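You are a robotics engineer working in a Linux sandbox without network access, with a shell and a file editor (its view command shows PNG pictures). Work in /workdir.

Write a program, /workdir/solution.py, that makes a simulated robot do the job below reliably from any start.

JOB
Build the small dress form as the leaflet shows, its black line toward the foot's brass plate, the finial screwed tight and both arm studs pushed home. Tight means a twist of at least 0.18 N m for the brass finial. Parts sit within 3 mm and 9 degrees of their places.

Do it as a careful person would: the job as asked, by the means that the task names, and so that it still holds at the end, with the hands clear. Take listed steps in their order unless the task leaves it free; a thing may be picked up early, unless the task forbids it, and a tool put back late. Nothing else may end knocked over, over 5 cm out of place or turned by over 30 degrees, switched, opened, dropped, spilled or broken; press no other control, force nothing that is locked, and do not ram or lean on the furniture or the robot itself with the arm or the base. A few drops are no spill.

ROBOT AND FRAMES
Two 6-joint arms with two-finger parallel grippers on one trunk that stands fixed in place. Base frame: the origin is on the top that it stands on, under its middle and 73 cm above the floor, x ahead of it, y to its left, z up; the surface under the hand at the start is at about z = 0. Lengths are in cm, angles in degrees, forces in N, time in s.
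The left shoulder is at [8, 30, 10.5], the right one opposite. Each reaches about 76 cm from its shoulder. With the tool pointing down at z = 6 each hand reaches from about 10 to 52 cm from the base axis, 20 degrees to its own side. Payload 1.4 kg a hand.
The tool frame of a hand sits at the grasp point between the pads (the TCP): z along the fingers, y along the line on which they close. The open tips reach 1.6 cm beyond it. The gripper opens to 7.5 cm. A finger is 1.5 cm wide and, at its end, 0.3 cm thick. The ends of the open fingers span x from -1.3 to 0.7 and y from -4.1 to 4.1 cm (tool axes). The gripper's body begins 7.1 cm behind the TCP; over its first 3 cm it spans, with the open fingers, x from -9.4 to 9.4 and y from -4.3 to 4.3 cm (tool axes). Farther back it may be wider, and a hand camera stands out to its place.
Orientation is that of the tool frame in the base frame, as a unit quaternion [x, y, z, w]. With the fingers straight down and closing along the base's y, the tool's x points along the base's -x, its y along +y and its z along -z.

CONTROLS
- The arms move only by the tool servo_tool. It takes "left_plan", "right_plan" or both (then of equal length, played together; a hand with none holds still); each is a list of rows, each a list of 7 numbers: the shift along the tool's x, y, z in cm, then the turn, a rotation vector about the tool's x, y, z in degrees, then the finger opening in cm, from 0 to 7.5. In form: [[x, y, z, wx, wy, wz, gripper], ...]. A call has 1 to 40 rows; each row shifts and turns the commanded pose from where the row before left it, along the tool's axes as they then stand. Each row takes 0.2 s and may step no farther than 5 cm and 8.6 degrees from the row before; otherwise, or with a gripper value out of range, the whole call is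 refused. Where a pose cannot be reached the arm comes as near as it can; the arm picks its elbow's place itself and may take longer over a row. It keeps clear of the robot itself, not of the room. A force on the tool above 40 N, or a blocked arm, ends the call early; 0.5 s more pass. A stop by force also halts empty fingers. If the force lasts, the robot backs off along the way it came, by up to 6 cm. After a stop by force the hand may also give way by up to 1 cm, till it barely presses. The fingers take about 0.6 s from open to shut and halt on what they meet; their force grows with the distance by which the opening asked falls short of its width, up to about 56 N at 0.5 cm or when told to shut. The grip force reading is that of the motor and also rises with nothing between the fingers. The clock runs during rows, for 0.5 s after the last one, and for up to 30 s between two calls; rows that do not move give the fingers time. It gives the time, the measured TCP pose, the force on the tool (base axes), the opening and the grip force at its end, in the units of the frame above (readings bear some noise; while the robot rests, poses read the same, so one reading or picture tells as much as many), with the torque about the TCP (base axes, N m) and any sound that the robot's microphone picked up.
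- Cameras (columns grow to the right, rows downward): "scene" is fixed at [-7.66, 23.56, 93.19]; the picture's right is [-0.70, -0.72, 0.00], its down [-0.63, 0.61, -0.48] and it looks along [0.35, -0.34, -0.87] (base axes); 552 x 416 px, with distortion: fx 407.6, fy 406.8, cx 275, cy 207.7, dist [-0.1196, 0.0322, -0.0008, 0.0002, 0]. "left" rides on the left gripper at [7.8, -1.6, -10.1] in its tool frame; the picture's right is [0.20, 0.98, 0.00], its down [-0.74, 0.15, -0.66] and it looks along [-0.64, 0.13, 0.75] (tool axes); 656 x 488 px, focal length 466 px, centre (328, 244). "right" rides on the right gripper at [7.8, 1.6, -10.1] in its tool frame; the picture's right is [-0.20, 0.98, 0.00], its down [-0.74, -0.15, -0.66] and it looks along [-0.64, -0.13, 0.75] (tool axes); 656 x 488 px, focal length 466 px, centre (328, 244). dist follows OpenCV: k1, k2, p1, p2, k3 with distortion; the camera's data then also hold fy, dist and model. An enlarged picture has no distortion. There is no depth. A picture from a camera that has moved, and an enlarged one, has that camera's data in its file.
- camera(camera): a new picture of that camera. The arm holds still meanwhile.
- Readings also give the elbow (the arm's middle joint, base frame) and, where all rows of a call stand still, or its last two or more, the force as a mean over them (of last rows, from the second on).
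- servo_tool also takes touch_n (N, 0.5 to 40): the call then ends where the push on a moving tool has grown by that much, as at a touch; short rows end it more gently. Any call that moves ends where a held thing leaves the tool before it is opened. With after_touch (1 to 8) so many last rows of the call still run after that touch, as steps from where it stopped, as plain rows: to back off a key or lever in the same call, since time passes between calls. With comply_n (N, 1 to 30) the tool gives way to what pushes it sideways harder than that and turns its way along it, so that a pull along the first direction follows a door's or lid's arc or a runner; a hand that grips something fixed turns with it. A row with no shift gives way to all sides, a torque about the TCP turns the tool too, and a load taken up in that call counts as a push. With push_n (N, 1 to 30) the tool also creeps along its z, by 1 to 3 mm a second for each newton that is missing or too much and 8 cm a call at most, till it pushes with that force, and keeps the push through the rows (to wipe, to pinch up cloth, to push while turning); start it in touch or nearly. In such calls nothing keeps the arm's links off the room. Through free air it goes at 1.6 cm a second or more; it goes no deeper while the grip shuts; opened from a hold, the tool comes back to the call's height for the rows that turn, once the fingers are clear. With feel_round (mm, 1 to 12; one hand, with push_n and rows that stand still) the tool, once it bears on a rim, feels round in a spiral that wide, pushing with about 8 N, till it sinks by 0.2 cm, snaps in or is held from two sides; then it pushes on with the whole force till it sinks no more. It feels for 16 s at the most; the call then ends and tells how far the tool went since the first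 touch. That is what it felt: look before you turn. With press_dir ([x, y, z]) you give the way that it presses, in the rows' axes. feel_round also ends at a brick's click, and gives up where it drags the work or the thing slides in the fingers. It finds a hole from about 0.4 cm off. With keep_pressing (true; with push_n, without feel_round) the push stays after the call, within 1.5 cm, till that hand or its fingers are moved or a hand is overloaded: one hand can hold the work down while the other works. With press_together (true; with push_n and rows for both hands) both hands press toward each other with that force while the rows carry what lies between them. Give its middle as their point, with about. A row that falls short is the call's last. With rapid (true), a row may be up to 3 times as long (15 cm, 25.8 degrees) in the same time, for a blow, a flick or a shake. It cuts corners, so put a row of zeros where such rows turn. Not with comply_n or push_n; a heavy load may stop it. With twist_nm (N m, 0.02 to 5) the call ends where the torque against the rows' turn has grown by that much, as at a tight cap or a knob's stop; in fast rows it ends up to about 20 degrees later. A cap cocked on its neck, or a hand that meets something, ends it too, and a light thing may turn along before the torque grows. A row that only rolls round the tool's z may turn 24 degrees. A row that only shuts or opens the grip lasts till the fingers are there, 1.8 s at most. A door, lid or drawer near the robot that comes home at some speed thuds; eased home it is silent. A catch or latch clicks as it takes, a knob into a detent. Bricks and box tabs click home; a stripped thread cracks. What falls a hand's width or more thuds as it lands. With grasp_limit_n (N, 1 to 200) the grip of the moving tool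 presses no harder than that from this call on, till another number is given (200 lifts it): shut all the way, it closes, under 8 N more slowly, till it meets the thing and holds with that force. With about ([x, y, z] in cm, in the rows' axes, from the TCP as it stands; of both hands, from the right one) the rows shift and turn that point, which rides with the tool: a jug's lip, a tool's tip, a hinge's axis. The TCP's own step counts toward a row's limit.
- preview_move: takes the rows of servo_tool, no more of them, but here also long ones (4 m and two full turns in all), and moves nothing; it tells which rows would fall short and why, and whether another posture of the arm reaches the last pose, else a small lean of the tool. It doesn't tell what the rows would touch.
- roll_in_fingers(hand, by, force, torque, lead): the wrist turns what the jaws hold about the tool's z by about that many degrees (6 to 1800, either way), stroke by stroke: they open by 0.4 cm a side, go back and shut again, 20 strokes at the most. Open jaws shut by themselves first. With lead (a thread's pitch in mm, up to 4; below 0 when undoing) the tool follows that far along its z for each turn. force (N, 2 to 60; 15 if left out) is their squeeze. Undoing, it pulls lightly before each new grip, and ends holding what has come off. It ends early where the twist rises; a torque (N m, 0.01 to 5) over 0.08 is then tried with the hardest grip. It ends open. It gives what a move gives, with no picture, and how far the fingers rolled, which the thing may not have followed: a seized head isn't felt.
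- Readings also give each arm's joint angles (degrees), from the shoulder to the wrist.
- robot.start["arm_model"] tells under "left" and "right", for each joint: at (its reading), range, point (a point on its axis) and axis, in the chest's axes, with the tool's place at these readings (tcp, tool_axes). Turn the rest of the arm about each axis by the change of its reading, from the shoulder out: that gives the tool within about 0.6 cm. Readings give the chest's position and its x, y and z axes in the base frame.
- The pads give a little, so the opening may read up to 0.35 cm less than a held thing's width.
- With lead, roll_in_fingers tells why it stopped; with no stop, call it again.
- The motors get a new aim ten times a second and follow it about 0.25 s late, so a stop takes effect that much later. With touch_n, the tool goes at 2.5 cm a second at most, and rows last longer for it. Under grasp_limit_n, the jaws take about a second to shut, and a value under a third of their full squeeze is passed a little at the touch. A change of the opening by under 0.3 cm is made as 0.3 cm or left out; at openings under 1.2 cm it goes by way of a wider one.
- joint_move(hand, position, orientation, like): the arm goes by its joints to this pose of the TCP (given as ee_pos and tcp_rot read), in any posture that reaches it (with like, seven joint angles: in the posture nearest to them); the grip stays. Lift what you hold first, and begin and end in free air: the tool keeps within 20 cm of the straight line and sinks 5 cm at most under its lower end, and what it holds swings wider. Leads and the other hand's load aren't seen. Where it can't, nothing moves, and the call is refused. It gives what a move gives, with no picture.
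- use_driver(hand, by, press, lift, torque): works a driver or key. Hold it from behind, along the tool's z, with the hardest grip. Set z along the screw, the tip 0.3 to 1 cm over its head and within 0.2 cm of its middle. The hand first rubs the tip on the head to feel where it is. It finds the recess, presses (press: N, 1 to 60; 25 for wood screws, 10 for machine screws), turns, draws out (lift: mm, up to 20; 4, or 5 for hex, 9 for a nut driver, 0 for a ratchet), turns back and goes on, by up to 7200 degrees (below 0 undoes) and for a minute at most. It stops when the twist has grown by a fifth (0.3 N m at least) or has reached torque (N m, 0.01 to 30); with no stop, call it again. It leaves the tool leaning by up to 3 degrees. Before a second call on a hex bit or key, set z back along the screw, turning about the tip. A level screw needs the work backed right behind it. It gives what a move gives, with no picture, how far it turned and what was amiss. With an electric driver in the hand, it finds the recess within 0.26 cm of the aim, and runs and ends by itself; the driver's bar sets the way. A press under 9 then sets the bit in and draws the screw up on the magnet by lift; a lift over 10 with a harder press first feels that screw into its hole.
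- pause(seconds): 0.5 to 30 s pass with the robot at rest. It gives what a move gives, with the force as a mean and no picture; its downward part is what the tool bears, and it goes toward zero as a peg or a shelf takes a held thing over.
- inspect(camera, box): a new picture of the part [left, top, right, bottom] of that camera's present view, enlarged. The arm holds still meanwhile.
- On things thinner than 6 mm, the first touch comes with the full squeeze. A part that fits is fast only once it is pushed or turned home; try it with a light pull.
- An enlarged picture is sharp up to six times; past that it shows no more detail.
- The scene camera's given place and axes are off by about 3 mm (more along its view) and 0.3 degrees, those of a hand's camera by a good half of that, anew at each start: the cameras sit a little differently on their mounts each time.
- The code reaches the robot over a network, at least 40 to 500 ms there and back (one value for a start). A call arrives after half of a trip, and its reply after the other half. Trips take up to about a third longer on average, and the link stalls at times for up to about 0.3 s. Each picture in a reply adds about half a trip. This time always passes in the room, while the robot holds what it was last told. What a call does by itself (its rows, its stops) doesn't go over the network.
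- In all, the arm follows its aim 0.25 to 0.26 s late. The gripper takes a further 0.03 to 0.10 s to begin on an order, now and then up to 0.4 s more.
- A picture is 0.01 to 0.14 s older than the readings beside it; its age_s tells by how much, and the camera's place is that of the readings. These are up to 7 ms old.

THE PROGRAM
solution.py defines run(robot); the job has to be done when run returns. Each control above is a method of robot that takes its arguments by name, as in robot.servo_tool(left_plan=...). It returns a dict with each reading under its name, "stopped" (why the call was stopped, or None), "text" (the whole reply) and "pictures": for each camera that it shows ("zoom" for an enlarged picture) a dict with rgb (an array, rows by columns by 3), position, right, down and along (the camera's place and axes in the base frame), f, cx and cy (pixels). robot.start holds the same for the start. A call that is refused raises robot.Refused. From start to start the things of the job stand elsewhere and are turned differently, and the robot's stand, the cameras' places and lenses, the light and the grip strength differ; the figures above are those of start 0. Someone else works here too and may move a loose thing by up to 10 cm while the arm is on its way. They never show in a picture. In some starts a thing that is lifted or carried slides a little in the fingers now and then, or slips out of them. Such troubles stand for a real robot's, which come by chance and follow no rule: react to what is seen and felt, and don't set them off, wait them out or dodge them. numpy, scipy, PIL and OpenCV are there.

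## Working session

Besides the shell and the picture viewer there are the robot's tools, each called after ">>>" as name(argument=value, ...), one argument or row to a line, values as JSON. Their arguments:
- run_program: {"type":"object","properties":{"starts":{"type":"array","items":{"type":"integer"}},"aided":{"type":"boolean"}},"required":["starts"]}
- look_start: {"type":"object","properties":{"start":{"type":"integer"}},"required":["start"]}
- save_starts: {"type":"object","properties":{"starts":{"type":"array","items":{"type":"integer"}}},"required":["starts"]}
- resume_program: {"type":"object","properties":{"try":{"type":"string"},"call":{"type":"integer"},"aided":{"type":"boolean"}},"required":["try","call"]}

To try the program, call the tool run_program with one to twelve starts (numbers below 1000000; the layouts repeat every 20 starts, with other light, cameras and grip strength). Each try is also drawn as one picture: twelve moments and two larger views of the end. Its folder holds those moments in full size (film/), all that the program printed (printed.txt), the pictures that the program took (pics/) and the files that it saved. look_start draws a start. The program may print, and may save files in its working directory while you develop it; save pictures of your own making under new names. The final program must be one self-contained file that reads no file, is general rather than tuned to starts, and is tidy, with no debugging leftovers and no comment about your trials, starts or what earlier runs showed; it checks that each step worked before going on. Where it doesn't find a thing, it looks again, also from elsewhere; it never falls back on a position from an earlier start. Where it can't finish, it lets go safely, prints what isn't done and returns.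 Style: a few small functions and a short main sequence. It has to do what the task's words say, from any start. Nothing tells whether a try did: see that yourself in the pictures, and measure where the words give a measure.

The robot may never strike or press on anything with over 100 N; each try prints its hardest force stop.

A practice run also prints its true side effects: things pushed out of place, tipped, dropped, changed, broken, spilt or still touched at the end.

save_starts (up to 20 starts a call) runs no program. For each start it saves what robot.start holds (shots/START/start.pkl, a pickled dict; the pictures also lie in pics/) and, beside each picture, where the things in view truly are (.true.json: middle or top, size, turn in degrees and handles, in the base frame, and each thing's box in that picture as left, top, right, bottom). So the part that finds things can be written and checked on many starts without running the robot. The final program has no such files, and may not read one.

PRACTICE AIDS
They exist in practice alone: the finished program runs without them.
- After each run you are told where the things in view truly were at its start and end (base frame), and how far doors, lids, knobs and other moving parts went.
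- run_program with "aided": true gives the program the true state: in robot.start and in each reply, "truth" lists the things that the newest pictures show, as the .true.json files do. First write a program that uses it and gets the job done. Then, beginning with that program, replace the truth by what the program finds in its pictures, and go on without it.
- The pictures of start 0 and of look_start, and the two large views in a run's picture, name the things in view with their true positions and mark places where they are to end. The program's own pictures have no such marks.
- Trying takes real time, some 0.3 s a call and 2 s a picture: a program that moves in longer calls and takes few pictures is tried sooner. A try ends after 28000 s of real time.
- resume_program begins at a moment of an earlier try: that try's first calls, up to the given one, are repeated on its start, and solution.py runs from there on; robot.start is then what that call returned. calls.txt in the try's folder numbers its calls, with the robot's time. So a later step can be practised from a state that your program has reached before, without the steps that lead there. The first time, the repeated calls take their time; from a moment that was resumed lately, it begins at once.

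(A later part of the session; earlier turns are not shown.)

>>> run_program(
  starts=[54,58,63,71,75,76,77,81,84,85,88,90],
  aided=true,
)

```text
start 54: the program ran to its end; ended at 3032 s after 2131 calls; force stops 0; side effects: none; picture: runs/051_start54/film.png
truly, at the start (base frame, cm): black foot middle [32.8, -5.3, 1.7], turned -88.0 degrees; column middle [40.1, -20.5, 13.5], turned -87.0 degrees; turned stem middle [49.6, -46.1, 1.9], turned 169.0 degrees; hem plate middle [46.1, 1.4, 0.4], turned -75.0 degrees; hip section middle [18.1, 7.8, 1.8], turned 143.0 degrees; waist section middle [30.9, -35.7, 1.6], turned -107.0 degrees; rib section middle [14.1, 20.9, 1.0], turned -47.0 degrees; bust section middle [15.1, -11.1, 1.3], turned -165.0 degrees; shoulder section middle [38.0, 24.2, 1.7], turned 112.0 degrees; neck section middle [50.6, -40.1, 0.9], turned -14.0 degrees; neck plate middle [21.8, -20.7, 0.4], turned 22.0 degrees; arm stud middle [33.2, -19.0, 4.0], turned 93.0 degrees; arm stud middle [33.4, -22.7, 4.0], turned 93.0 degrees; brass finial middle [21.2, -33.9, 1.4], turned 95.0 degrees; parts holder middle [37.1, -20.7, 2.5], turned -87.0 degrees; dress form leaflet middle [63.6, -1.2, 13.3], turned -90.0 degrees
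truly, at the end (base frame, cm): black foot middle [30.1, 1.5, 1.7], turned -104.0 degrees; turned stem middle [30.1, 1.5, 5.7], turned -88.0 degrees; hem plate middle [30.0, 1.5, 8.0], turned -103.0 degrees; hip section middle [30.2, 1.5, 10.1], turned -103.0 degrees; waist section middle [30.1, 1.5, 13.5], turned -103.0 degrees; rib section middle [29.9, 1.5, 16.1], turned -103.0 degrees; bust section middle [29.6, 1.6, 18.4], turned -103.0 degrees; shoulder section middle [29.9, 1.5, 21.4], turned -103.0 degrees; neck section middle [30.1, 1.5, 24.0], turned 78.0 degrees; neck plate middle [30.0, 1.5, 25.2], turned 55.0 degrees; arm stud middle [30.9, 5.2, 21.0], turned 167.0 degrees; arm stud middle [29.2, -2.2, 21.0], turned -14.0 degrees; brass finial middle [30.1, 1.5, 27.0], turned 98.0 degrees; parts holder middle [37.3, -20.8, 2.5], turned -90.0 degrees
The dress form is built.

start 58: the program ran to its end; ended at 2854 s after 2340 calls; force stops 0; side effects: none; picture: runs/051_start58/film.png
truly, at the start (base frame, cm): black foot middle [18.3, -7.7, 1.7], turned -122.0 degrees; column middle [44.5, -15.5, 13.5], turned -63.0 degrees; turned stem middle [32.3, 0.3, 1.9], turned 105.0 degrees; hem plate middle [26.6, 14.1, 0.4], turned -95.0 degrees; hip section middle [43.2, 33.4, 1.8], turned 95.0 degrees; waist section middle [17.1, -25.9, 1.6], turned -27.0 degrees; rib section middle [45.0, 2.3, 1.0], turned -45.0 degrees; bust section middle [28.7, 33.8, 1.3], turned -20.0 degrees; shoulder section middle [44.9, 20.1, 1.7], turned 58.0 degrees; neck section middle [38.0, -48.6, 0.9], turned -133.0 degrees; neck plate middle [36.5, -35.6, 0.4], turned -23.0 degrees; arm stud middle [37.5, -16.9, 4.0], turned 117.0 degrees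; arm stud middle [39.2, -20.2, 4.0], turned 117.0 degrees; brass finial middle [59.1, -37.7, 1.4], turned 146.0 degrees; parts holder middle [41.8, -16.8, 2.5], turned -63.0 degrees; dress form leaflet middle [63.2, 0.7, 13.3], turned -91.0 degrees
truly, at the end (base frame, cm): black foot middle [17.6, -2.4, 1.7], turned -104.0 degrees; hem plate middle [17.6, -2.4, 8.0], turned 75.0 degrees; hip section middle [17.8, -2.4, 10.1], turned -105.0 degrees; waist section middle [17.7, -2.3, 13.5], turned -106.0 degrees; rib section middle [17.5, -2.3, 16.1], turned -105.0 degrees; bust section middle [17.3, -2.2, 18.4], turned -105.0 degrees; shoulder section middle [17.5, -2.3, 21.4], turned -105.0 degrees; neck section middle [17.6, -2.3, 24.0], turned -77.0 degrees; neck plate middle [17.7, -2.3, 25.2], turned 4.0 degrees; arm stud middle [18.7, 1.3, 21.0], turned 165.0 degrees; arm stud middle [16.7, -6.0, 21.0], turned 165.0 degrees; brass finial middle [17.6, -2.4, 27.0], turned 97.0 degrees
gone bust [-0.08  0.03 -0.  ]
found again bust [33.12 30.75  0.  ] 0.00
The dress form is built.

start 63: the program ran to its end; ended at 2582 s after 2385 calls; force stops 0; side effects: none; picture: runs/051_start63/film.png
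truly, at the start (base frame, cm): black foot middle [36.0, 11.1, 1.7], turned -177.0 degrees; column middle [46.7, -5.7, 13.5], turned -88.0 degrees; turned stem middle [10.0, -1.5, 1.9], turned 114.0 degrees; hem plate middle [15.6, 21.6, 0.4], turned -102.0 degrees; hip section middle [27.5, 43.6, 1.8], turned 77.0 degrees; waist section middle [40.1, -20.1, 1.6], turned -34.0 degrees; rib section middle [41.7, 26.4, 1.0], turned 43.0 degrees; bust section middle [13.0, 43.5, 1.3], turned -98.0 degrees; shoulder section middle [42.4, 50.9, 1.7], turned -34.0 degrees; neck section middle [46.1, 11.9, 0.9], turned 178.0 degrees; neck plate middle [15.9, 3.2, 0.4], turned -87.0 degrees; arm stud middle [39.8, -4.1, 4.0], turned 92.0 degrees; brass finial middle [34.0, -3.7, 1.4], turned 16.0 degrees; dress form leaflet middle [62.5, 21.1, 13.3], turned -94.0 degrees; parts holder middle [43.7, -5.8, 2.5], turned -88.0 degrees
truly, at the end (base frame, cm): black foot middle [19.7, 1.7, 1.7], turned 95.0 degrees; turned stem middle [19.6, 1.8, 5.7], turned -48.0 degrees; hem plate middle [19.6, 1.7, 8.0], turned -85.0 degrees; hip section middle [19.4, 1.7, 10.1], turned 95.0 degrees; waist section middle [19.6, 1.7, 13.5], turned 95.0 degrees; rib section middle [19.8, 1.7, 16.1], turned 96.0 degrees; bust section middle [20.1, 1.8, 18.4], turned 96.0 degrees; shoulder section middle [19.8, 1.7, 21.4], turned 95.0 degrees; neck section middle [19.7, 1.8, 24.0], turned 111.0 degrees; neck plate middle [19.7, 1.7, 25.2], turned 151.0 degrees; arm stud middle [19.3, 5.5, 21.0], turned 7.0 degrees; arm stud middle [20.0, -2.1, 21.1], turned -172.0 degrees; brass finial middle [19.6, 1.7, 27.0], turned -81.0 degrees
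The dress form is built.

start 71: the program ran to its end; ended at 4864 s after 3690 calls; force stops 0; side effects: none; picture: runs/051_start71/film.png
truly, at the start (base frame, cm): black foot middle [36.5, 17.0, 1.7], turned -89.0 degrees; column middle [47.1, -5.1, 13.5], turned -98.0 degrees; hem plate middle [22.4, 17.3, 0.4], turned 108.0 degrees; hip section middle [49.2, 52.7, 1.8], turned -162.0 degrees; waist section middle [48.0, -21.8, 1.6], turned 171.0 degrees; rib section middle [19.9, 35.6, 1.0], turned 61.0 degrees; bust section middle [33.9, 40.2, 1.3], turned -23.0 degrees; shoulder section middle [46.1, 41.7, 1.7], turned 97.0 degrees; neck plate middle [25.9, -3.4, 0.4], turned -57.0 degrees; arm stud middle [40.6, -2.2, 4.0], turned 82.0 degrees; brass finial middle [23.7, 6.9, 1.4], turned -129.0 degrees; dress form leaflet middle [62.6, 19.4, 13.3], turned -90.0 degrees; parts holder middle [44.1, -4.6, 2.5], turned -98.0 degrees
truly, at the end (base frame, cm): black foot middle [27.8, -3.7, 1.7], turned -65.0 degrees; turned stem middle [27.8, -3.7, 5.7], turned 14.0 degrees; hem plate middle [27.8, -3.7, 8.0], turned 117.0 degrees; hip section middle [28.0, -3.6, 10.2], turned -64.0 degrees; waist section middle [27.8, -3.7, 13.6], turned -63.0 degrees; rib section middle [27.6, -3.9, 16.2], turned -65.0 degrees; bust section middle [27.4, -3.8, 18.4], turned -65.0 degrees; shoulder section middle [27.6, -3.7, 21.4], turned -64.0 degrees; neck section middle [27.8, -3.8, 24.0], turned 40.0 degrees; neck plate middle [27.8, -3.8, 25.2], turned -81.0 degrees; arm stud middle [26.0, -0.1, 21.0], turned -161.0 degrees; brass finial middle [27.8, -3.7, 27.0], turned -164.0 degrees
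gone neck plate [-0.12 -0.01  0.  ]
found again neck plate [12.53 -7.83  0.  ] 0.00
TROUBLE 1 700 1157.30 the rib is not where it was < thread fetch bring take check_hold look_at_load
found again rib [18.99 43.31  0.  ] 0.00
gone neck plate [-0.12  0.03  0.  ]
found again neck plate [12.59 -7.84  0.  ] 0.00
gone neck plate [-0.1   0.02  0.  ]
found again neck plate [12.62 -7.85  0.  ] 0.00
gone neck plate [ 0.    0.04 -0.  ]
found again neck plate [12.82 -7.76  0.  ] 0.00
TROUBLE 2 2645 3602.90 the form does not stay upright < straighten
TROUBLE 3 2858 3862.40 the form does not stay upright < straighten
TROUBLE 4 3063 4109.40 the form does not stay upright < straighten
TROUBLE 5 3266 4354.10 the form does not stay upright < straighten
TROUBLE 6 3471 4602.10 the form does not stay upright < straighten
TROUBLE 7 3678 4852.00 the form does not stay upright < straighten
Stopped: the form does not stay upright. Not done: stand the form upright.

start 75: the program ran to its end; ended at 2874 s after 2391 calls; force stops 0; side effects: none; picture: runs/051_start75/film.png
truly, at the start (base frame, cm): black foot middle [21.0, -6.6, 1.7], turned -151.0 degrees; column middle [37.9, -24.6, 13.5], turned -86.0 degrees; turned stem middle [26.9, 12.9, 1.9], turned -149.0 degrees; hem plate middle [13.6, 13.2, 0.4], turned -117.0 degrees; hip section middle [45.9, 23.2, 1.8], turned -112.0 degrees; waist section middle [22.4, -35.4, 1.6], turned -77.0 degrees; rib section middle [48.0, -3.3, 1.0], turned 73.0 degrees; bust section middle [23.1, 36.6, 1.3], turned 62.0 degrees; shoulder section middle [39.5, 13.4, 1.7], turned -4.0 degrees; neck section middle [39.2, 4.2, 0.9], turned -74.0 degrees; neck plate middle [47.9, -21.2, 0.4], turned -15.0 degrees; arm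 stud middle [30.9, -23.2, 4.0], turned 94.0 degrees; arm stud middle [31.2, -26.9, 4.0], turned 94.0 degrees; brass finial middle [33.7, -5.0, 1.4], turned -60.0 degrees; parts holder middle [34.9, -24.8, 2.5], turned -86.0 degrees; dress form leaflet middle [63.5, -3.8, 13.3], turned -90.0 degrees
truly, at the end (base frame, cm): black foot middle [18.1, -2.9, 1.7], turned -109.0 degrees; turned stem middle [18.1, -2.9, 5.7], turned 150.0 degrees; hem plate middle [18.1, -2.9, 8.0], turned 70.0 degrees; hip section middle [18.3, -3.0, 10.1], turned -110.0 degrees; waist section middle [18.1, -2.9, 13.5], turned -111.0 degrees; rib section middle [17.9, -2.9, 16.1], turned -112.0 degrees; bust section middle [17.7, -2.8, 18.4], turned -113.0 degrees; shoulder section middle [17.9, -2.8, 21.4], turned -112.0 degrees; neck section middle [18.1, -2.9, 24.0], turned -76.0 degrees; neck plate middle [18.1, -2.9, 25.2], turned 71.0 degrees; arm stud middle [19.5, 0.6, 21.1], turned 158.0 degrees; arm stud middle [16.6, -6.4, 21.0], turned -13.0 degrees; brass finial middle [18.1, -2.9, 27.0], turned 180.0 degrees; parts holder middle [34.9, -25.0, 2.5], turned -89.0 degrees
TROUBLE 1 315 478.70 the hem plate is not where it was < thread fetch bring take check_hold look_at_load
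found again hem plate [ 6.17 12.71  0.  ] 0.00
The dress form is built.

start 76: the program ran to its end; ended at 3191 s after 2327 calls; force stops 0; side effects: none; picture: runs/051_start76/film.png
truly, at the start (base frame, cm): black foot middle [32.1, -12.8, 1.7], turned 92.0 degrees; column middle [37.1, -39.3, 13.5], turned -86.0 degrees; turned stem middle [35.1, -65.3, 1.9], turned 125.0 degrees; hem plate middle [21.3, -40.7, 0.4], turned 121.0 degrees; hip section middle [15.4, -17.7, 1.8], turned 163.0 degrees; waist section middle [5.4, -51.2, 1.6], turned 141.0 degrees; rib section middle [37.8, -26.1, 1.0], turned -126.0 degrees; bust section middle [22.9, 12.9, 1.3], turned 145.0 degrees; shoulder section middle [38.2, 1.0, 1.7], turned 60.0 degrees; neck section middle [35.6, -52.0, 0.9], turned -48.0 degrees; neck plate middle [41.7, -48.8, 0.4], turned 62.0 degrees; arm stud middle [30.1, -37.9, 4.0], turned 94.0 degrees; brass finial middle [43.9, -38.6, 1.4], turned 120.0 degrees; parts holder middle [34.1, -39.5, 2.5], turned -86.0 degrees
truly, at the end (base frame, cm): black foot middle [22.2, -2.3, 1.7], turned 77.0 degrees; turned stem middle [22.2, -2.3, 5.7], turned -131.0 degrees; hem plate middle [22.2, -2.3, 8.0], turned -103.0 degrees; hip section middle [22.0, -2.3, 10.2], turned 75.0 degrees; waist section middle [22.1, -2.3, 13.6], turned 75.0 degrees; rib section middle [22.4, -2.3, 16.2], turned 77.0 degrees; bust section middle [22.6, -2.4, 18.4], turned 75.0 degrees; shoulder section middle [22.3, -2.3, 21.4], turned 76.0 degrees; neck section middle [22.2, -2.3, 24.0], turned -8.0 degrees; neck plate middle [22.2, -2.2, 25.2], turned -150.0 degrees; arm stud middle [23.1, 1.4, 21.0], turned -16.0 degrees; arm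 stud middle [21.2, -6.0, 21.1], turned 167.0 degrees; brass finial middle [22.1, -2.3, 27.0], turned 166.0 degrees; parts holder middle [33.9, -39.7, 2.5], turned -88.0 degrees
The dress form is built.

start 77: the program ran to its end; ended at 2378 s after 2162 calls; force stops 0; side effects: none; picture: runs/051_start77/film.png
truly, at the start (base frame, cm): black foot middle [37.9, -5.8, 1.7], turned -106.0 degrees; column middle [36.4, -27.3, 13.5], turned -108.0 degrees; turned stem middle [46.9, -22.8, 1.9], turned -77.0 degrees; hem plate middle [16.8, -8.0, 0.4], turned -35.0 degrees; hip section middle [51.8, 36.3, 1.8], turned 86.0 degrees; waist section middle [41.3, -42.5, 1.6], turned -106.0 degrees; rib section middle [27.5, 13.6, 1.0], turned -175.0 degrees; bust section middle [14.5, 14.9, 1.3], turned -129.0 degrees; shoulder section middle [39.4, 22.4, 1.7], turned -74.0 degrees; neck section middle [48.5, -45.7, 0.9], turned 139.0 degrees; arm stud middle [30.5, -23.5, 4.0], turned 72.0 degrees; brass finial middle [50.2, -11.6, 1.4], turned -29.0 degrees; parts holder middle [33.6, -26.4, 2.5], turned -108.0 degrees; dress form leaflet middle [63.7, -5.1, 13.3], turned -90.0 degrees
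truly, at the end (base frame, cm): black foot middle [28.5, 1.7, 1.7], turned -103.0 degrees; turned stem middle [28.4, 1.8, 5.7], turned -5.0 degrees; hem plate middle [28.5, 1.8, 8.0], turned 77.0 degrees; hip section middle [28.6, 1.7, 10.2], turned -103.0 degrees; waist section middle [28.5, 1.7, 13.6], turned -103.0 degrees; rib section middle [28.3, 1.7, 16.2], turned -103.0 degrees; bust section middle [28.0, 1.8, 18.4], turned -103.0 degrees; shoulder section middle [28.3, 1.8, 21.4], turned -103.0 degrees; neck section middle [28.4, 1.7, 24.0], turned 164.0 degrees; neck plate middle [28.5, 1.7, 25.2], turned -156.0 degrees; arm stud middle [29.3, 5.4, 21.1], turned 167.0 degrees; arm stud middle [27.5, -2.0, 21.0], turned 167.0 degrees; brass finial middle [28.4, 1.7, 27.0], turned -41.0 degrees; parts holder middle [33.5, -26.2, 2.5], turned -106.0 degrees
TROUBLE 1 1046 1253.90 the finial is not where it was < start_finial fetch take close_on locate
found again finial [49.19 -6.06  0.  ] 0.00
The dress form is built.

start 81: the program ran to its end; ended at 1690 s after 1324 calls; force stops 0; side effects: none; picture: runs/051_start81/film.png
truly, at the start (base frame, cm): black foot middle [23.5, -0.2, 1.7], turned 37.0 degrees; column middle [36.8, -18.4, 13.5], turned -94.0 degrees; turned stem middle [18.8, -41.2, 1.9], turned 47.0 degrees; hem plate middle [25.4, 28.4, 0.4], turned -61.0 degrees; hip section middle [39.5, 23.0, 1.8], turned 55.0 degrees; waist section middle [40.6, -46.6, 1.6], turned -55.0 degrees; rib section middle [38.4, -2.7, 1.0], turned -101.0 degrees; bust section middle [24.9, 40.4, 1.3], turned -142.0 degrees; shoulder section middle [44.8, 7.7, 1.7], turned -112.0 degrees; neck section middle [30.3, -33.5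, 0.9], turned -107.0 degrees; neck plate middle [64.5, -34.4, 0.4], turned -150.0 degrees; arm stud middle [30.1, -16.1, 4.0], turned 86.0 degrees; brass finial middle [17.9, -20.4, 1.4], turned 10.0 degrees; parts holder middle [33.8, -18.2, 2.5], turned -94.0 degrees; dress form leaflet middle [64.0, -4.1, 13.3], turned -89.0 degrees
truly, at the end (base frame, cm): black foot middle [20.1, -2.3, 1.7], turned 77.0 degrees; column middle [20.1, -2.3, 14.1], turned -103.0 degrees; hem plate middle [20.1, -2.3, 8.0], turned -103.0 degrees; hip section middle [19.9, -2.3, 10.2], turned 75.0 degrees; waist section middle [20.1, -2.3, 13.6], turned 78.0 degrees; rib section middle [20.3, -2.4, 16.2], turned 77.0 degrees; bust section middle [20.5, -2.4, 18.5], turned 77.0 degrees; shoulder section middle [20.2, -2.4, 21.5], turned 77.0 degrees; neck section middle [20.1, -2.3, 24.0], turned 47.0 degrees; neck plate middle [20.1, -2.3, 25.3], turned -90.0 degrees; brass finial middle [31.5, -7.4, 1.3], turned 82.0 degrees
   ! left 1543.80 ['heard: thud', 'stopped in row 8 (left hand): the held thing left the tool; the commanded pose is now the measured one']
TROUBLE 1 1209 1544.60 left arm: stopped in row 8 (left hand): the held thing left the tool; the commanded pose is now the measured one < start_finial travel play
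found again finial [32.5  -7.52  1.27] 88.00
TROUBLE 2 1236 1573.70 the finial is not where it was < stand_up look_over
found again finial [32.5  -7.52  1.27] 88.00
TROUBLE 3 1261 1605.00 no way to take the finial < stand_up bring next_move
TROUBLE 4 1271 1611.30 the finial is not where it was < stand_up look_over
found again finial [32.49 -7.52  1.27] 88.00
TROUBLE 5 1293 1645.80 the finial is not where it was < stand_up look_over
found again finial [32.49 -7.52  1.27] 88.00
TROUBLE 6 1316 1681.70 the finial is not where it was < stand_up look_over
Stopped: the finial is not where it was. Not done: start the finial, tighten the finial, push stud 1 home, push stud 2 home, leave the holder at its place, stand the form upright.

start 84: the program ran to its end; ended at 3211 s after 2631 calls; force stops 0; side effects: none; picture: runs/051_start84/film.png
truly, at the start (base frame, cm): black foot middle [32.3, -12.3, 1.7], turned 0.0 degrees; column middle [40.6, -32.3, 13.5], turned -104.0 degrees; turned stem middle [23.6, -38.2, 1.9], turned 118.0 degrees; hem plate middle [14.4, -2.0, 0.4], turned -63.0 degrees; hip section middle [46.9, 5.4, 1.8], turned 61.0 degrees; waist section middle [43.5, -47.4, 1.6], turned -129.0 degrees; rib section middle [47.0, -11.5, 1.0], turned 152.0 degrees; bust section middle [27.8, 2.1, 1.3], turned 160.0 degrees; shoulder section middle [35.5, 11.7, 1.7], turned -5.0 degrees; neck section middle [58.6, -45.5, 0.9], turned 167.0 degrees; neck plate middle [12.8, -37.0, 0.4], turned -8.0 degrees; arm stud middle [34.4, -28.8, 4.0], turned 78.0 degrees; arm stud middle [33.5, -32.4, 4.0], turned 76.0 degrees; brass finial middle [51.7, -32.1, 1.4], turned -81.0 degrees; parts holder middle [37.7, -31.5, 2.5], turned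 -104.0 degrees; dress form leaflet middle [64.4, -7.7, 13.3], turned -90.0 degrees
truly, at the end (base frame, cm): black foot middle [27.2, 2.0, 1.7], turned 82.0 degrees; hem plate middle [27.2, 1.9, 8.0], turned -99.0 degrees; hip section middle [27.0, 2.0, 10.1], turned 81.0 degrees; waist section middle [27.2, 2.0, 13.5], turned 84.0 degrees; rib section middle [27.4, 2.0, 16.1], turned 84.0 degrees; bust section middle [27.6, 1.9, 18.4], turned 84.0 degrees; shoulder section middle [27.3, 2.0, 21.4], turned 85.0 degrees; neck section middle [27.2, 1.9, 24.0], turned -100.0 degrees; neck plate middle [27.2, 1.9, 25.2], turned 68.0 degrees; arm stud middle [27.5, 5.8, 21.0], turned -5.0 degrees; arm stud middle [26.8, -1.8, 21.0], turned 168.0 degrees; brass finial middle [27.2, 2.0, 27.0], turned -49.0 degrees; parts holder middle [38.3, -31.4, 2.5], turned -107.0 degrees
TROUBLE 1 276 434.40 no free way for the right arm < thread fetch bring take close_on travel route
TROUBLE 2 466 686.90 the hip is not where it was < thread fetch find_line locate
found again hip [41.15  1.38  0.  ] 0.00
TROUBLE 3 954 1296.40 the shoulder is not where it was < thread fetch take close_on locate
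found again shoulder [21.48 17.09  0.  ] 0.00
The dress form is built.

start 85: the program ran to its end; ended at 2659 s after 2322 calls; force stops 0; side effects: none; picture: runs/051_start85/film.png
truly, at the start (base frame, cm): black foot middle [24.7, 0.1, 1.7], turned 162.0 degrees; column middle [36.3, -17.1, 13.5], turned -80.0 degrees; turned stem middle [29.0, -31.7, 1.9], turned -159.0 degrees; hem plate middle [32.5, 20.7, 0.4], turned 53.0 degrees; hip section middle [47.5, 38.6, 1.8], turned -56.0 degrees; waist section middle [43.4, -29.4, 1.6], turned -1.0 degrees; rib section middle [16.2, 14.5, 1.0], turned 43.0 degrees; bust section middle [44.4, 25.3, 1.3], turned -170.0 degrees; shoulder section middle [23.8, 35.7, 1.7], turned 167.0 degrees; neck section middle [10.3, -0.6, 0.9], turned 43.0 degrees; neck plate middle [25.9, -41.4, 0.4], turned 64.0 degrees; arm stud middle [29.2, -16.4, 4.0], turned 99.0 degrees; brass finial middle [39.6, -39.4, 1.4], turned 172.0 degrees; parts holder middle [33.3, -17.6, 2.5], turned -80.0 degrees; dress form leaflet middle [63.1, 1.9, 13.3], turned -93.0 degrees
truly, at the end (base frame, cm): black foot middle [25.7, 2.1, 1.7], turned 77.0 degrees; turned stem middle [25.7, 2.1, 5.7], turned -63.0 degrees; hem plate middle [25.7, 2.1, 8.0], turned 79.0 degrees; hip section middle [25.5, 2.1, 10.2], turned 75.0 degrees; waist section middle [25.7, 2.1, 13.6], turned 78.0 degrees; rib section middle [25.9, 2.0, 16.2], turned 76.0 degrees; bust section middle [26.2, 2.0, 18.4], turned 76.0 degrees; shoulder section middle [25.9, 2.1, 21.4], turned 76.0 degrees; neck section middle [25.8, 2.1, 24.0], turned -28.0 degrees; neck plate middle [25.8, 2.1, 25.2], turned -180.0 degrees; arm stud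 middle [26.6, 5.8, 21.0], turned 166.0 degrees; arm stud middle [24.8, -1.6, 21.1], turned -14.0 degrees; brass finial middle [25.7, 2.1, 27.0], turned 162.0 degrees
TROUBLE 1 674 858.90 the rib is not where it was < thread fetch take check_hold look_at_load
found again rib [19.18 24.84  0.  ] 0.00
TROUBLE 2 707 911.50 the rib is not where it was < thread fetch find_line locate
found again rib [19.16 24.81  0.  ] 0.00
TROUBLE 3 2068 2399.30 the stud 2 is not where it was < fit_stud start_stud fetch bring set_down locate
found again stud 2 [ 16.01 -18.01   0.3 ] 66.00
The dress form is built.

start 88: the program ran to its end; ended at 486 s after 212 calls; force stops 0; side effects: none; picture: runs/051_start88/film.png
truly, at the start (base frame, cm): black foot middle [33.1, -7.3, 1.7], turned -172.0 degrees; column middle [44.6, -33.4, 13.5], turned -107.0 degrees; turned stem middle [55.2, -42.0, 1.9], turned -67.0 degrees; hem plate middle [47.8, 21.7, 0.4], turned -115.0 degrees; hip section middle [35.3, 27.5, 1.8], turned 89.0 degrees; waist section middle [22.8, -49.6, 1.6], turned 20.0 degrees; rib section middle [16.5, -4.2, 1.0], turned 124.0 degrees; bust section middle [13.9, 17.3, 1.3], turned -91.0 degrees; shoulder section middle [32.4, 14.9, 1.7], turned 107.0 degrees; neck section middle [39.1, -20.1, 0.9], turned -27.0 degrees; neck plate middle [44.5, -52.2, 0.4], turned -15.0 degrees; arm stud middle [38.6, -29.6, 4.0], turned 73.0 degrees; arm stud middle [37.5, -33.2, 4.0], turned 73.0 degrees; parts holder middle [41.7, -32.5, 2.5], turned -107.0 degrees; dress form leaflet middle [63.6, -12.7, 13.3], turned -91.0 degrees
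truly, at the end (base frame, cm): column middle [44.6, -33.4, 13.5], turned -107.0 degrees; turned stem middle [55.2, -42.0, 1.9], turned -67.0 degrees; hem plate middle [47.8, 21.7, 0.4], turned -115.0 degrees; hip section middle [35.3, 27.5, 1.8], turned 89.0 degrees; waist section middle [22.8, -49.6, 1.6], turned 20.0 degrees; bust section middle [13.9, 17.3, 1.3], turned -91.0 degrees; shoulder section middle [32.4, 14.9, 1.7], turned 107.0 degrees; neck section middle [39.1, -20.1, 0.9], turned -27.0 degrees; neck plate middle [44.5, -52.2, 0.4], turned -15.0 degrees; arm stud middle [38.6, -29.6, 4.0], turned 73.0 degrees; arm stud middle [37.5, -33.2, 4.0], turned 73.0 degrees; parts holder middle [41.7, -32.5, 2.5], turned -107.0 degrees
TROUBLE 1 174 282.60 no way to take the finial < place_foot bring next_move
TROUBLE 2 180 317.00 no way to take the finial < place_foot bring next_move
TROUBLE 3 186 349.90 no way to take the finial < place_foot bring next_move
TROUBLE 4 192 382.90 no way to take the finial < place_foot bring next_move
TROUBLE 5 198 415.90 no way to take the finial < place_foot bring next_move
TROUBLE 6 204 448.80 no way to take the finial < place_foot bring next_move
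Stopped: no way to take the finial. Not done: place the foot, set the column, thread the stem, thread the hem plate, thread the hip, thread the waist, thread the rib, thread the bust, thread the shoulder, thread the neck, thread the neck plate, start the finial, tighten the finial, push stud 1 home, push stud 2 home, leave the holder at its place, stand the form upright.

start 90: the program ran to its end; ended at 3140 s after 2312 calls; force stops 0; side effects: none; picture: runs/051_start90/film.png
truly, at the start (base frame, cm): black foot middle [44.3, 10.8, 1.7], turned -153.0 degrees; column middle [29.0, -5.0, 13.5], turned -135.0 degrees; turned stem middle [8.6, 4.7, 1.9], turned -72.0 degrees; hem plate middle [33.1, 23.3, 0.4], turned 47.0 degrees; hip section middle [42.4, 33.3, 1.8], turned -53.0 degrees; waist section middle [17.8, -11.5, 1.6], turned 42.0 degrees; rib section middle [24.8, 13.7, 1.0], turned -18.0 degrees; bust section middle [30.1, 51.4, 1.3], turned -95.0 degrees; shoulder section middle [60.3, 21.2, 1.7], turned -22.0 degrees; neck section middle [39.0, -2.6, 0.9], turned 108.0 degrees; neck plate middle [16.3, 1.2, 0.4], turned -1.0 degrees; arm stud middle [25.5, 1.2, 4.0], turned 45.0 degrees; arm stud middle [22.9, -1.5, 4.0], turned 45.0 degrees; brass finial middle [31.7, -21.3, 1.4], turned -42.0 degrees; parts holder middle [26.9, -2.8, 2.5], turned -135.0 degrees; dress form leaflet middle [58.9, -3.6, 13.3], turned -136.0 degrees
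truly, at the end (base frame, cm): black foot middle [31.4, 12.5, 1.7], turned 121.0 degrees; hem plate middle [31.4, 12.6, 8.0], turned -58.0 degrees; hip section middle [31.2, 12.4, 10.2], turned 124.0 degrees; waist section middle [31.4, 12.5, 13.6], turned 122.0 degrees; rib section middle [31.5, 12.6, 16.2], turned 123.0 degrees; bust section middle [31.7, 12.7, 18.4], turned 123.0 degrees; shoulder section middle [31.5, 12.6, 21.4], turned 123.0 degrees; neck section middle [31.4, 12.5, 24.0], turned 65.0 degrees; neck plate middle [31.3, 12.5, 25.2], turned 17.0 degrees; arm stud middle [29.3, 15.7, 21.0], turned -147.0 degrees; arm stud middle [33.4, 9.3, 21.0], turned 33.0 degrees; brass finial middle [31.4, 12.5, 27.0], turned -41.0 degrees
TROUBLE 1 152 266.40 the rib is not where it was < place_foot bring take close_on locate
found again rib [32.27 16.79  0.  ] 0.00
The dress form is built.
```

```bash
cd /workdir && cp -r src /tmp/src051 && cp solution.py /tmp/solution051.py && ls runs | tail -30 && cat src/plan.py && cat src/survey.py
```

```text
045_start51
046_start41
046_start43
046_start47
046_start49
046_start50
046_start51
047_start52
047_start53
047_start54
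047_start55
047_start56
047_start57
047_start58
047_start59
047_start63
047_start68
047_start71
051_start54
051_start58
051_start63
051_start71
051_start75
051_start76
051_start77
051_start81
051_start84
051_start85
051_start88
051_start90


# ---------------------------------------------------------------- choosing grips and spots

GRIP_HEIGHTS = {"foot": 3.4, "stem": 2.6, "finial": 2.4, "hip": 2.2, "bust": 2.1, "rib": 2.2, "hem plate": 1.72,
                "neck plate": 1.72}
PIN = 1.6
# A stud as it lies: the origin under its head, x along its pin and z up.
LYING = pose([0, 0, PIN], np.array([[0, 0, -1], [0, -1, 0], [-1, 0, 0]]))


def grasp_of(name, heading, tilt, lean=0, behind=0.0, height=None):
    """A tool pose in a thing's frame, with the pads across its middle or some way behind that."""
    height = height or GRIP_HEIGHTS.get(name, 1.9) + (BLOCKS[name][0][3] + 1) * abs(np.sin(np.radians(lean)))
    back = rot(2, heading)[:, 0] * (behind + np.sin(np.radians(tilt)))
    return tool_pose([0, BLOCKS[name][0][1], height] - back, heading, tilt, lean)


def stud_grasp(heading, tilt):
    """A grasp of a lying stud's head with the fingers kept behind its underside."""
    tool = tool_pose([0, 0, 0], heading, tilt)
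    outline = apply(tool, np.vstack([np.linspace((0.63, 0, 1.5), (0.74, 0, -1.35)),
                                     np.linspace((-0.45, 0, 1.5), (-2.72, 0, -1.35))]))
    height = -apply(tool, [0.1, 0, 1.5])[0, 2] - 0.1 - 0.6 * np.cos(np.radians(tilt))
    ahead = outline[outline[:, 2] + height < 1.3, 0].max()
    return LYING @ pose([-ahead - 0.3, 0, height]) @ tool


def stud_grips(arm, heading, tilt, cost):
    """A grasp of a stud, rolled more or less about its axis."""
    return [Grip(arm, pose(rotation=rot(2, roll)) @ stud_grasp(heading, tilt), 4.5, cost + abs(roll) / 100)
            for roll in range(-45, 46, 15)]


def headings_of(name):
    return range(0, 360, 30 if name in ROUND else 180 if name in SLICES else 90)


def symmetries(name):
    step = 360 if name in (*LINED, *STUDS) else 15 if name in ROUND else 180
    return pose(rotation=rot(2, np.arange(0, 360, step)))


def opening_for(name):
    return 6.0 if name == "foot" else min(2 * BLOCKS[name][0][3] + 2.5, 7.5)


def table_grips(cell, name):
    if toppled(name, cell.places[name]):
        frame = inv(resting(name, (0, 0, 0), 0, pitch_for(name, cell.places[name])))
        return [Grip(arm, frame @ grasp_of(name, heading, tilt, height=height), opening_for(name) + 0.5, 1)
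                for arm in cell.arms for heading in (0, 180)
                for tilt, height in ((0, 1.9), (20, 1.8), (35, 1.7), (46, 1.65), (-25, 1.8))]
    if name in STUDS:
        slants = (0, 56), (0, 45), (0, 30), (180, -15), (180, 0)
        by_its_ends = [backed(LYING @ tool_pose([0.2, 0, 0], heading, tilt), 0.9) for heading in (90, -90) for tilt in (0, 20, 40)]
        return [grip for arm in cell.arms for slant in slants for grip in stud_grips(arm, *slant, 1)] + [
            Grip(arm, grasp, 4.5, 2.5) for arm in cell.arms for grasp in by_its_ends]
    if name == "holder":
        return [Grip(arm, pose([0, y, 0]) @ grasp_of(name, heading, tilt, height=height), opening, 1 + abs(tilt) / 100)
                for y, height, opening, headings in ((3, 2.9, 5.5, (0, 90, 180, 270)), (-3.8, 4.2, 4.2, (90, 270)))
                for arm in cell.arms for heading in headings for tilt in (0, 20, 40, -25)]
    slants = [(tilt, 0) for tilt in (0, 20, 40, -25)]
    if name in (*LINED, "finial"):
        slants += [(tilt, lean) for tilt in (0, 35) for lean in (-8, 8)]
    return [Grip(arm, grasp_of(name, heading, tilt, lean), opening_for(name), 1 + abs(tilt) / 100 + abs(lean) / 6)
            for arm in cell.arms for heading in headings_of(name) for tilt, lean in slants]


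def strain(arm, tools, opening, skip, least=0.3):
    """How awkward each row of tool poses is; infinite where one is out of reach or meets something."""
    q, reach = arm.joints(tools)
    reach, room = reach.min(1), np.zeros(len(tools))
    good = reach > 4
    if good.any():
        room[good] = arm.room(q[good].reshape(-1, 6), opening, skip, low=True, alone=True).reshape(good.sum(), -1).min(1)
    return np.where(room > least, (1 - reach / 15).clip(0) + (1 - reach / 90) / 10 + (1 - room / 1.5).clip(0), np.inf)


def moving_with(name):
    return (name, *STUDS) if name == "holder" else (name,)


def grip_cost(grip, name, places, skip=()):
    tools = places @ grip.grasp
    stages = np.stack([tools, backed(tools, 3), backed(tools), up(6) @ tools], 1)
    tips = apply(tools, [(0, -grip.opening / 2, 1.5), (0, grip.opening / 2, 1.5)])[..., 2].min(-1)
    return np.where(tips > 0, grip.cost, np.inf) + strain(grip.arm, stages, grip.opening, skip or moving_with(name))


def putting_cost(grip, name, places):
    return grip_cost(grip._replace(grasp=unrolled(name, grip.grasp)), name, places)


def taking_costs(cell, name, places):
    return np.min([grip_cost(grip, name, places) for grip in table_grips(cell, name)], 0)


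def taking_cost(cell, name):
    return taking_costs(cell, name, cell.places[name][None])[0]


def on_top(cell, points, margin=3):
    """Whether points lie well inside the part of the table that the things themselves stood on."""
    return np.array([cv2.pointPolygonTest(cell.top, tuple(point[:2]), True) > margin for point in points])


def free_spots(cell, name, pitch, count=250):
    spots = np.c_[RANDOM.uniform((12, -50), (50, 50), (4000, 2)), np.zeros(4000)]
    spots = spots[on_top(cell, spots, 9 if name in (*STUDS, "holder") else 3)]
    girth = np.hypot(*MESHES[name].edges[:, 0, :2].T).max()
    spots = spots[free_space(cell.places, spots, moving_with(name)) > max(girth, 2.5) + 1.5][:count]
    return resting(name, spots, RANDOM.uniform(0, 360, len(spots)), pitch)


def next_move(cell, name, spots, ends):
    """The grip and spot that begin the easiest way over the table to a spot with a low end cost.

    The first spot is where the thing stands; None means that it had best stay there."""
    grips = table_grips(cell, name)
    costs = np.array([np.r_[grip_cost(grip, name, spots[:1]), putting_cost(grip, name, spots[1:])] for grip in grips]) / 2
    remaining = ends
    for _ in range(4):
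        onward = (costs + remaining)[:, 1:]
        remaining = np.minimum(ends, (costs + onward.min(1, keepdims=True)).min(0))
    if np.isinf(remaining[0]):
        raise Trouble(f"no way to take the {name}")
    best = (costs[:, 0] + onward.min(1)).argmin()
    dev_log("move", name, grips[best].arm.hand, grips[best].cost, remaining[0], ends[0], spots[1 + onward[best].argmin()][:2, 3], quiet=True)  #dev
    return (grips[best], spots[1 + onward[best].argmin()]) if remaining[0] < ends[0] else None


def best_drag(cell, name):
    """The easiest way to slide a thing to where it can be taken: its cost, the arm, its pose and the shift."""
    place, (_, _, length, _, _, _, _), top = cell.places[name], BLOCKS[name][0], BLOCKS[name][-1][6]
    shifts = np.array([far * rot(2, way)[:, 0] for far in (5, 9, 13, 18) for way in range(0, 360, 15)])
    path = place[:3, 3] + shifts[:, None] * np.linspace(0, 1, 10)[:, None]
    clear = free_space(cell.places, path, (name,))
    shifts = shifts[(clear.min(1) > min(clear[0, 0] - 0.2, length + 0.5)) & on_top(cell, path[:, -1])]
    best = np.inf, None, None, None
    if len(shifts):
        ends = taking_costs(cell, name, pose(shifts) @ place) + np.linalg.norm(shifts, axis=1) / 40
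        heading, tilt = np.mgrid[0:360:15, -30:51:10].reshape(2, -1)
        tools = backed(tool_pose(place[:3, 3] + [0, 0, top - 0.2], heading, tilt), 1.6)
        for shift, end in zip(shifts[ends.argsort()[:6]], np.sort(ends)):
            for arm in cell.arms:
                stages = np.stack([backed(tools), tools, pose(shift / 2) @ tools, pose(shift) @ backed(tools, 0.1)], 1)
                costs = end + strain(arm, stages, 0, (name,)) + np.abs(tilt) / 60
                best = min(best, (costs.min(), arm, tools[costs.argmin()], shift), key=lambda option: option[0])
    return best


def drag(cell, name):
    """Slide a thing out of an awkward corner with shut fingertips in its hole; returns whether that was done."""
    upright_with_hole = name in LOOSE[:-1] and pitch_of(cell.places[name]) < 45
    awkward = taking_cost(cell, name) if upright_with_hole else 0
    cost, arm, tool, shift = best_drag(cell, name) if awkward > 2.6 else (np.inf,) * 4
    if not cost < awkward + 0.5:
        return False
    dev_log("drag", name, arm.hand, awkward, cost, shift, quiet=True)  #dev
    before = cell.places[name]
    rest(arm.other)
    arm.jaws(0)
    arm.travel(backed(tool))
    locate(arm, name)
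    tool = pose((cell.places[name] - before)[:3, 3]) @ tool
    arm.settle(backed(tool, 3), up(0.7) @ tool, 0.18)
    arm.go((tool, 0, 3), (tool, (0, 0, -3), 3), (pose(shift) @ tool, (0, 0, -3), 24))
    cell.places[name] = pose((arm.tool - tool)[:3, 3] * [1, 1, 0]) @ cell.places[name]
    arm.go((up(1) @ arm.aim, 0, 5), (up(1) @ backed(arm.aim, 5), 0, 5))
    locate(arm, name)
    return True


def bring(cell, name, end_cost, targets=()):
    """Hand a thing over the table until its place has a low end cost."""
    for _ in range(7):
        place = cell.places[name]
        spots = np.array([place, *targets, *free_spots(cell, name, pitch_for(name, place))])
        ends = end_cost(spots)
        if ends[0] < ends.min() + 1:
            return
        if not drag(cell, name):
            move = next_move(cell, name, spots, ends)
            if move is None:
                return
            take(move[0], name)
            set_down(*move)
    raise Trouble(f"the {name} does not get to a good place")


def present(cell, name, grips):
    """Move the holder if a part in it cannot be taken where it stands."""
    def costs(spots, skip):
        places = [spots @ RACKED[name] @ by for by in symmetries(name)]
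        return np.min([grip_cost(grip, name, at, skip) for grip in grips for at in places], 0)

    def end_cost(spots):
        if costs(spots[:1], (name,))[0] < np.inf:
            return np.zeros(len(spots))
        return np.r_[np.inf, costs(spots[1:], ("holder", *RACKED)) + gap(spots[0], spots[1:])[0] / 20]

    bring(cell, "holder", end_cost)


def look_over(cell, name):
    """See from close by, across its axis, which way up a fallen thing has come to rest."""
    place = cell.places[name]
    arm = vantage(cell.arms, name, middle_of(name, place), lambda sights: 4 * np.abs(sights @ place[:3, 2]))
    if arm:
        view = arm.look()
        fits = [identify(view, cell.places, name, MESHES[name], middle_of(name, place), pitch) for pitch in PITCHES[name]]
        found = max(fits, key=lambda found: found.score)
        dev_fit(view, name, found)  #dev
        dev_log("look over", NF[0], name, np.array([f.score for f in fits]), truly(cell, name) if RAW else "", quiet=True)  #dev
        if found.score < 0.4:
            raise Lost(name)
        cell.places[name] = perch(cell.places, name, middle_of(name, found.pose)) @ settled(name, found.pose)
    return pitch_of(cell.places[name])


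def stand_up(cell, name):
    """Turn a fallen thing over, most of a quarter turn at a time; it tips the rest of the way by itself."""
    for _ in range(5):
        pitch = look_over(cell, name)
        if not toppled(name, cell.places[name]):
            return cell.fallen.discard(name)
        if name in LINED:
            break
        leaning = [spot for by in (68, 78) for spot in free_spots(cell, name, pitch - by, 300)]
        bring(cell, name, lambda spots: np.where(pitch_of(spots) < pitch - 60, pitch_of(spots) / 30, np.inf), leaning)
    raise Trouble(f"the {name} has fallen over and cannot be stood up")


# ---------------------------------------------------------------- looking round

STANDING = ("foot", "holder", *LOOSE)
NEIGHBOURHOOD = np.array([(x, y, 1.7) for x in range(-15, 16, 3) for y in range(-15, 16, 3) if np.hypot(x, y) < 15])


def clear_in(view, points):
    """Whether a view shows the table all round each point."""
    around = points[:, None] + [(x, y, 0) for x in (-3, 0, 3) for y in (-3, 0, 3)]
    return view.shows(around.reshape(-1, 3)).reshape(-1, 9).all(1)


class Search:
    """Looks for things, each given with what rides on it; meanwhile the arms keep off the places not yet seen."""

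    def __init__(self, cell, groups, likely=TABLE_CELLS, tipped=()):
        self.cell, self.groups, self.seen = cell, groups, []
        self.unseen = self.likely = likely
        self.kinds = [*((name, 0) for name in STANDING), *tipped]
        self.meshes = {**MESHES, **{name: joined(group) for name, group in groups.items()}}

    @property
    def missing(self):
        return [name for name in self.groups if name not in self.cell.places]

    def forget(self, names):
        for member in [member for name in names for member in self.groups[name]]:
            self.cell.places.pop(member, None)

    def enter(self, view, names, seen, steep=0.0):
        """Add a view's sightings to those so far, and give each thing the best one that no other has claimed."""
        places = self.cell.places
        self.forget(names)
        for name, found in sightings(view, places, self.meshes, self.kinds):
            if found.score > 0.48 and unit(view.eye - found.pose[:3, 3])[2] > steep:
                seen.append((name, found))
                dev_log("seen", name, found.score, found.pose[:3, 3], quiet=True)  #dev
        for name, found in sorted(seen, key=lambda item: -item[1].score):
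            place = perch(places, name, middle_of(name, found.pose)) @ settled(name, found.pose)
            if name in names and name not in places and free_space(places, middle_of(name, place)) > 0.35:
                put(places, self.groups[name], place)

    def cross_off(self, done):
        self.unseen = self.unseen[~done & (free_space(self.cell.places, self.unseen) > 0.25)]
        roomy = (free_space(self.cell.places, self.unseen) > 4) & (free_space({}, self.unseen) > 12)
        tops = np.where(roomy & any("column" in self.groups[name] for name in self.missing), 26, 3)
        for arm in self.cell.arms:
            arm.hazards = np.c_[self.unseen[:, :2], tops] if self.missing else []

    def from_above(self):
        shown = self.cell.scene.shows(self.unseen)
        if shown.any():
            self.enter(self.cell.overview(self.unseen[shown]), self.groups, self.seen)
        self.cross_off(clear_in(self.cell.scene, self.unseen))

    def from_above_again(self, rounds=3):
        for _ in range(rounds):
            if self.missing:
                for arm in self.cell.arms:
                    stand_aside(arm, self.cell.scene.eye, self.unseen[~self.cell.scene.shows(self.unseen)])
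                self.from_above()

    def from_hands(self, looks=24):
        for look in range(looks):
            if not self.missing:
                return
            arm = self.cell.arms[look // 2 % 2]
            rest(arm.other)
            tools = viewpoints(arm)
            among = cdist(self.unseen, [place[:3, 3] for place in arm.places.values()]).min(1, initial=99)
            worth = np.exp(-among / 15) / (1 + 4 * self.cell.scene.shows(self.unseen))
            tools = tools[np.argsort(in_frame(arm, tools, self.unseen, steep=0.55) @ worth)[-20:]]
            hidden = [behind_things(arm.places, eye, self.unseen, ()) for eye in (tools @ arm.mount)[:, :3, 3]]
            covered = in_frame(arm, tools, self.unseen, steep=0.55) > hidden
            if not covered.any():
                self.unseen = self.unseen if look % 4 else self.likely
                continue
            best = (covered @ worth).argmax()
            arm.travel(tools[best])
            arm.jaws(7.5)
            self.enter(arm.look(), self.missing, [], steep=0.42)
            dev_log("hand search", arm.hand, len(self.unseen), covered[best].sum(), self.missing, quiet=True)  #dev
            self.cross_off(covered[best])


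def survey(cell):
    """Find everything and calibrate both arms."""
    if "leaflet" not in cell.places:
        leaflet = find_leaflet(cell.scene)
        if leaflet.score < 0.5:
            raise Trouble("cannot find the leaflet")
        cell.places["leaflet"] = leaflet.pose
    hunt = Search(cell, {name: {name: np.eye(4), **(RACKED if name == "holder" else {})} for name in STANDING})
    hunt.from_above()
    for arm in cell.arms:
        if arm.mount is None and arm.width > 7:
            arm.anchor()
            rise(arm)
    hunt.from_above_again()
    dev_log("missing", hunt.missing, quiet=True)  #dev
    if len(hunt.missing) == len(STANDING):
        raise Trouble("cannot find any of the parts")
    for arm in cell.arms:
        if arm.doubt:
            rest(arm.other)
            calibrate(arm)
    hunt.from_hands()
    if hunt.missing:
        raise Trouble("cannot find: " + ", ".join(hunt.missing))
    corners = [place[:2, 3] for place in cell.places.values()] + [base[:2] for base in BASE.values()]
    cell.top, cell.holder_place = cv2.convexHull(np.array(corners, "f4")), cell.places["holder"]


def company(places, name):
    """The things that sit together with this one on the holder or the foot, each as it sits on the first."""
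    group = [name]
    for carrier, members in (("holder", RACKED), ("foot", (*SEATS, *STUDS))):
        if carrier in places:
            offsets = {other: (places[other] - places[carrier])[:3, 3] for other in members if other in places}
            riders = [other for other, (x, y, z) in offsets.items()
                      if np.hypot(x, y) < 5.8 and z > (0.6 if other == "column" else 3.2)]
            group = [carrier, *riders] if name in (carrier, *riders) else group
    return {member: inv(places[group[0]]) @ places[member] for member in group}


def put(places, group, place):
    places.update({member: place @ at for member, at in group.items()})


def find_again(cell, name):
    """Look for a thing that has left its place, nearby first."""
    group = company(cell.places, name)
    name, before = next(iter(group)), {member: cell.places[member] for member in group}
    tipped = [(name, pitch) for pitch in PITCHES[name] if 0 < pitch < 180 + (name in (*cell.fallen, *STUDS))]
    try:
        for near, looks in ((before[name][:3, 3] * [1, 1, 0] + NEIGHBOURHOOD, 6), (TABLE_CELLS, 20)):
            for arm in cell.arms:
                stand_aside(arm, cell.scene.eye, near)
            hunt = Search(cell, {name: group}, near, tipped)
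            hunt.forget([name])
            hunt.from_above()
            hunt.from_hands(looks)
            if not hunt.missing:
                if pitch_of(cell.places[name]) > 45:
                    cell.fallen.add(name)
                if name == "holder" and name not in cell.fallen:
                    cell.holder_place = cell.places[name]
                dev_log("found again", name, cell.places[name][:3, 3], pitch_of(cell.places[name]))  #dev
                return
        raise Trouble(f"cannot find the {name}")
    finally:
        cell.places.update({**before, **cell.places})
        for arm in cell.arms:
            arm.hazards = []
```

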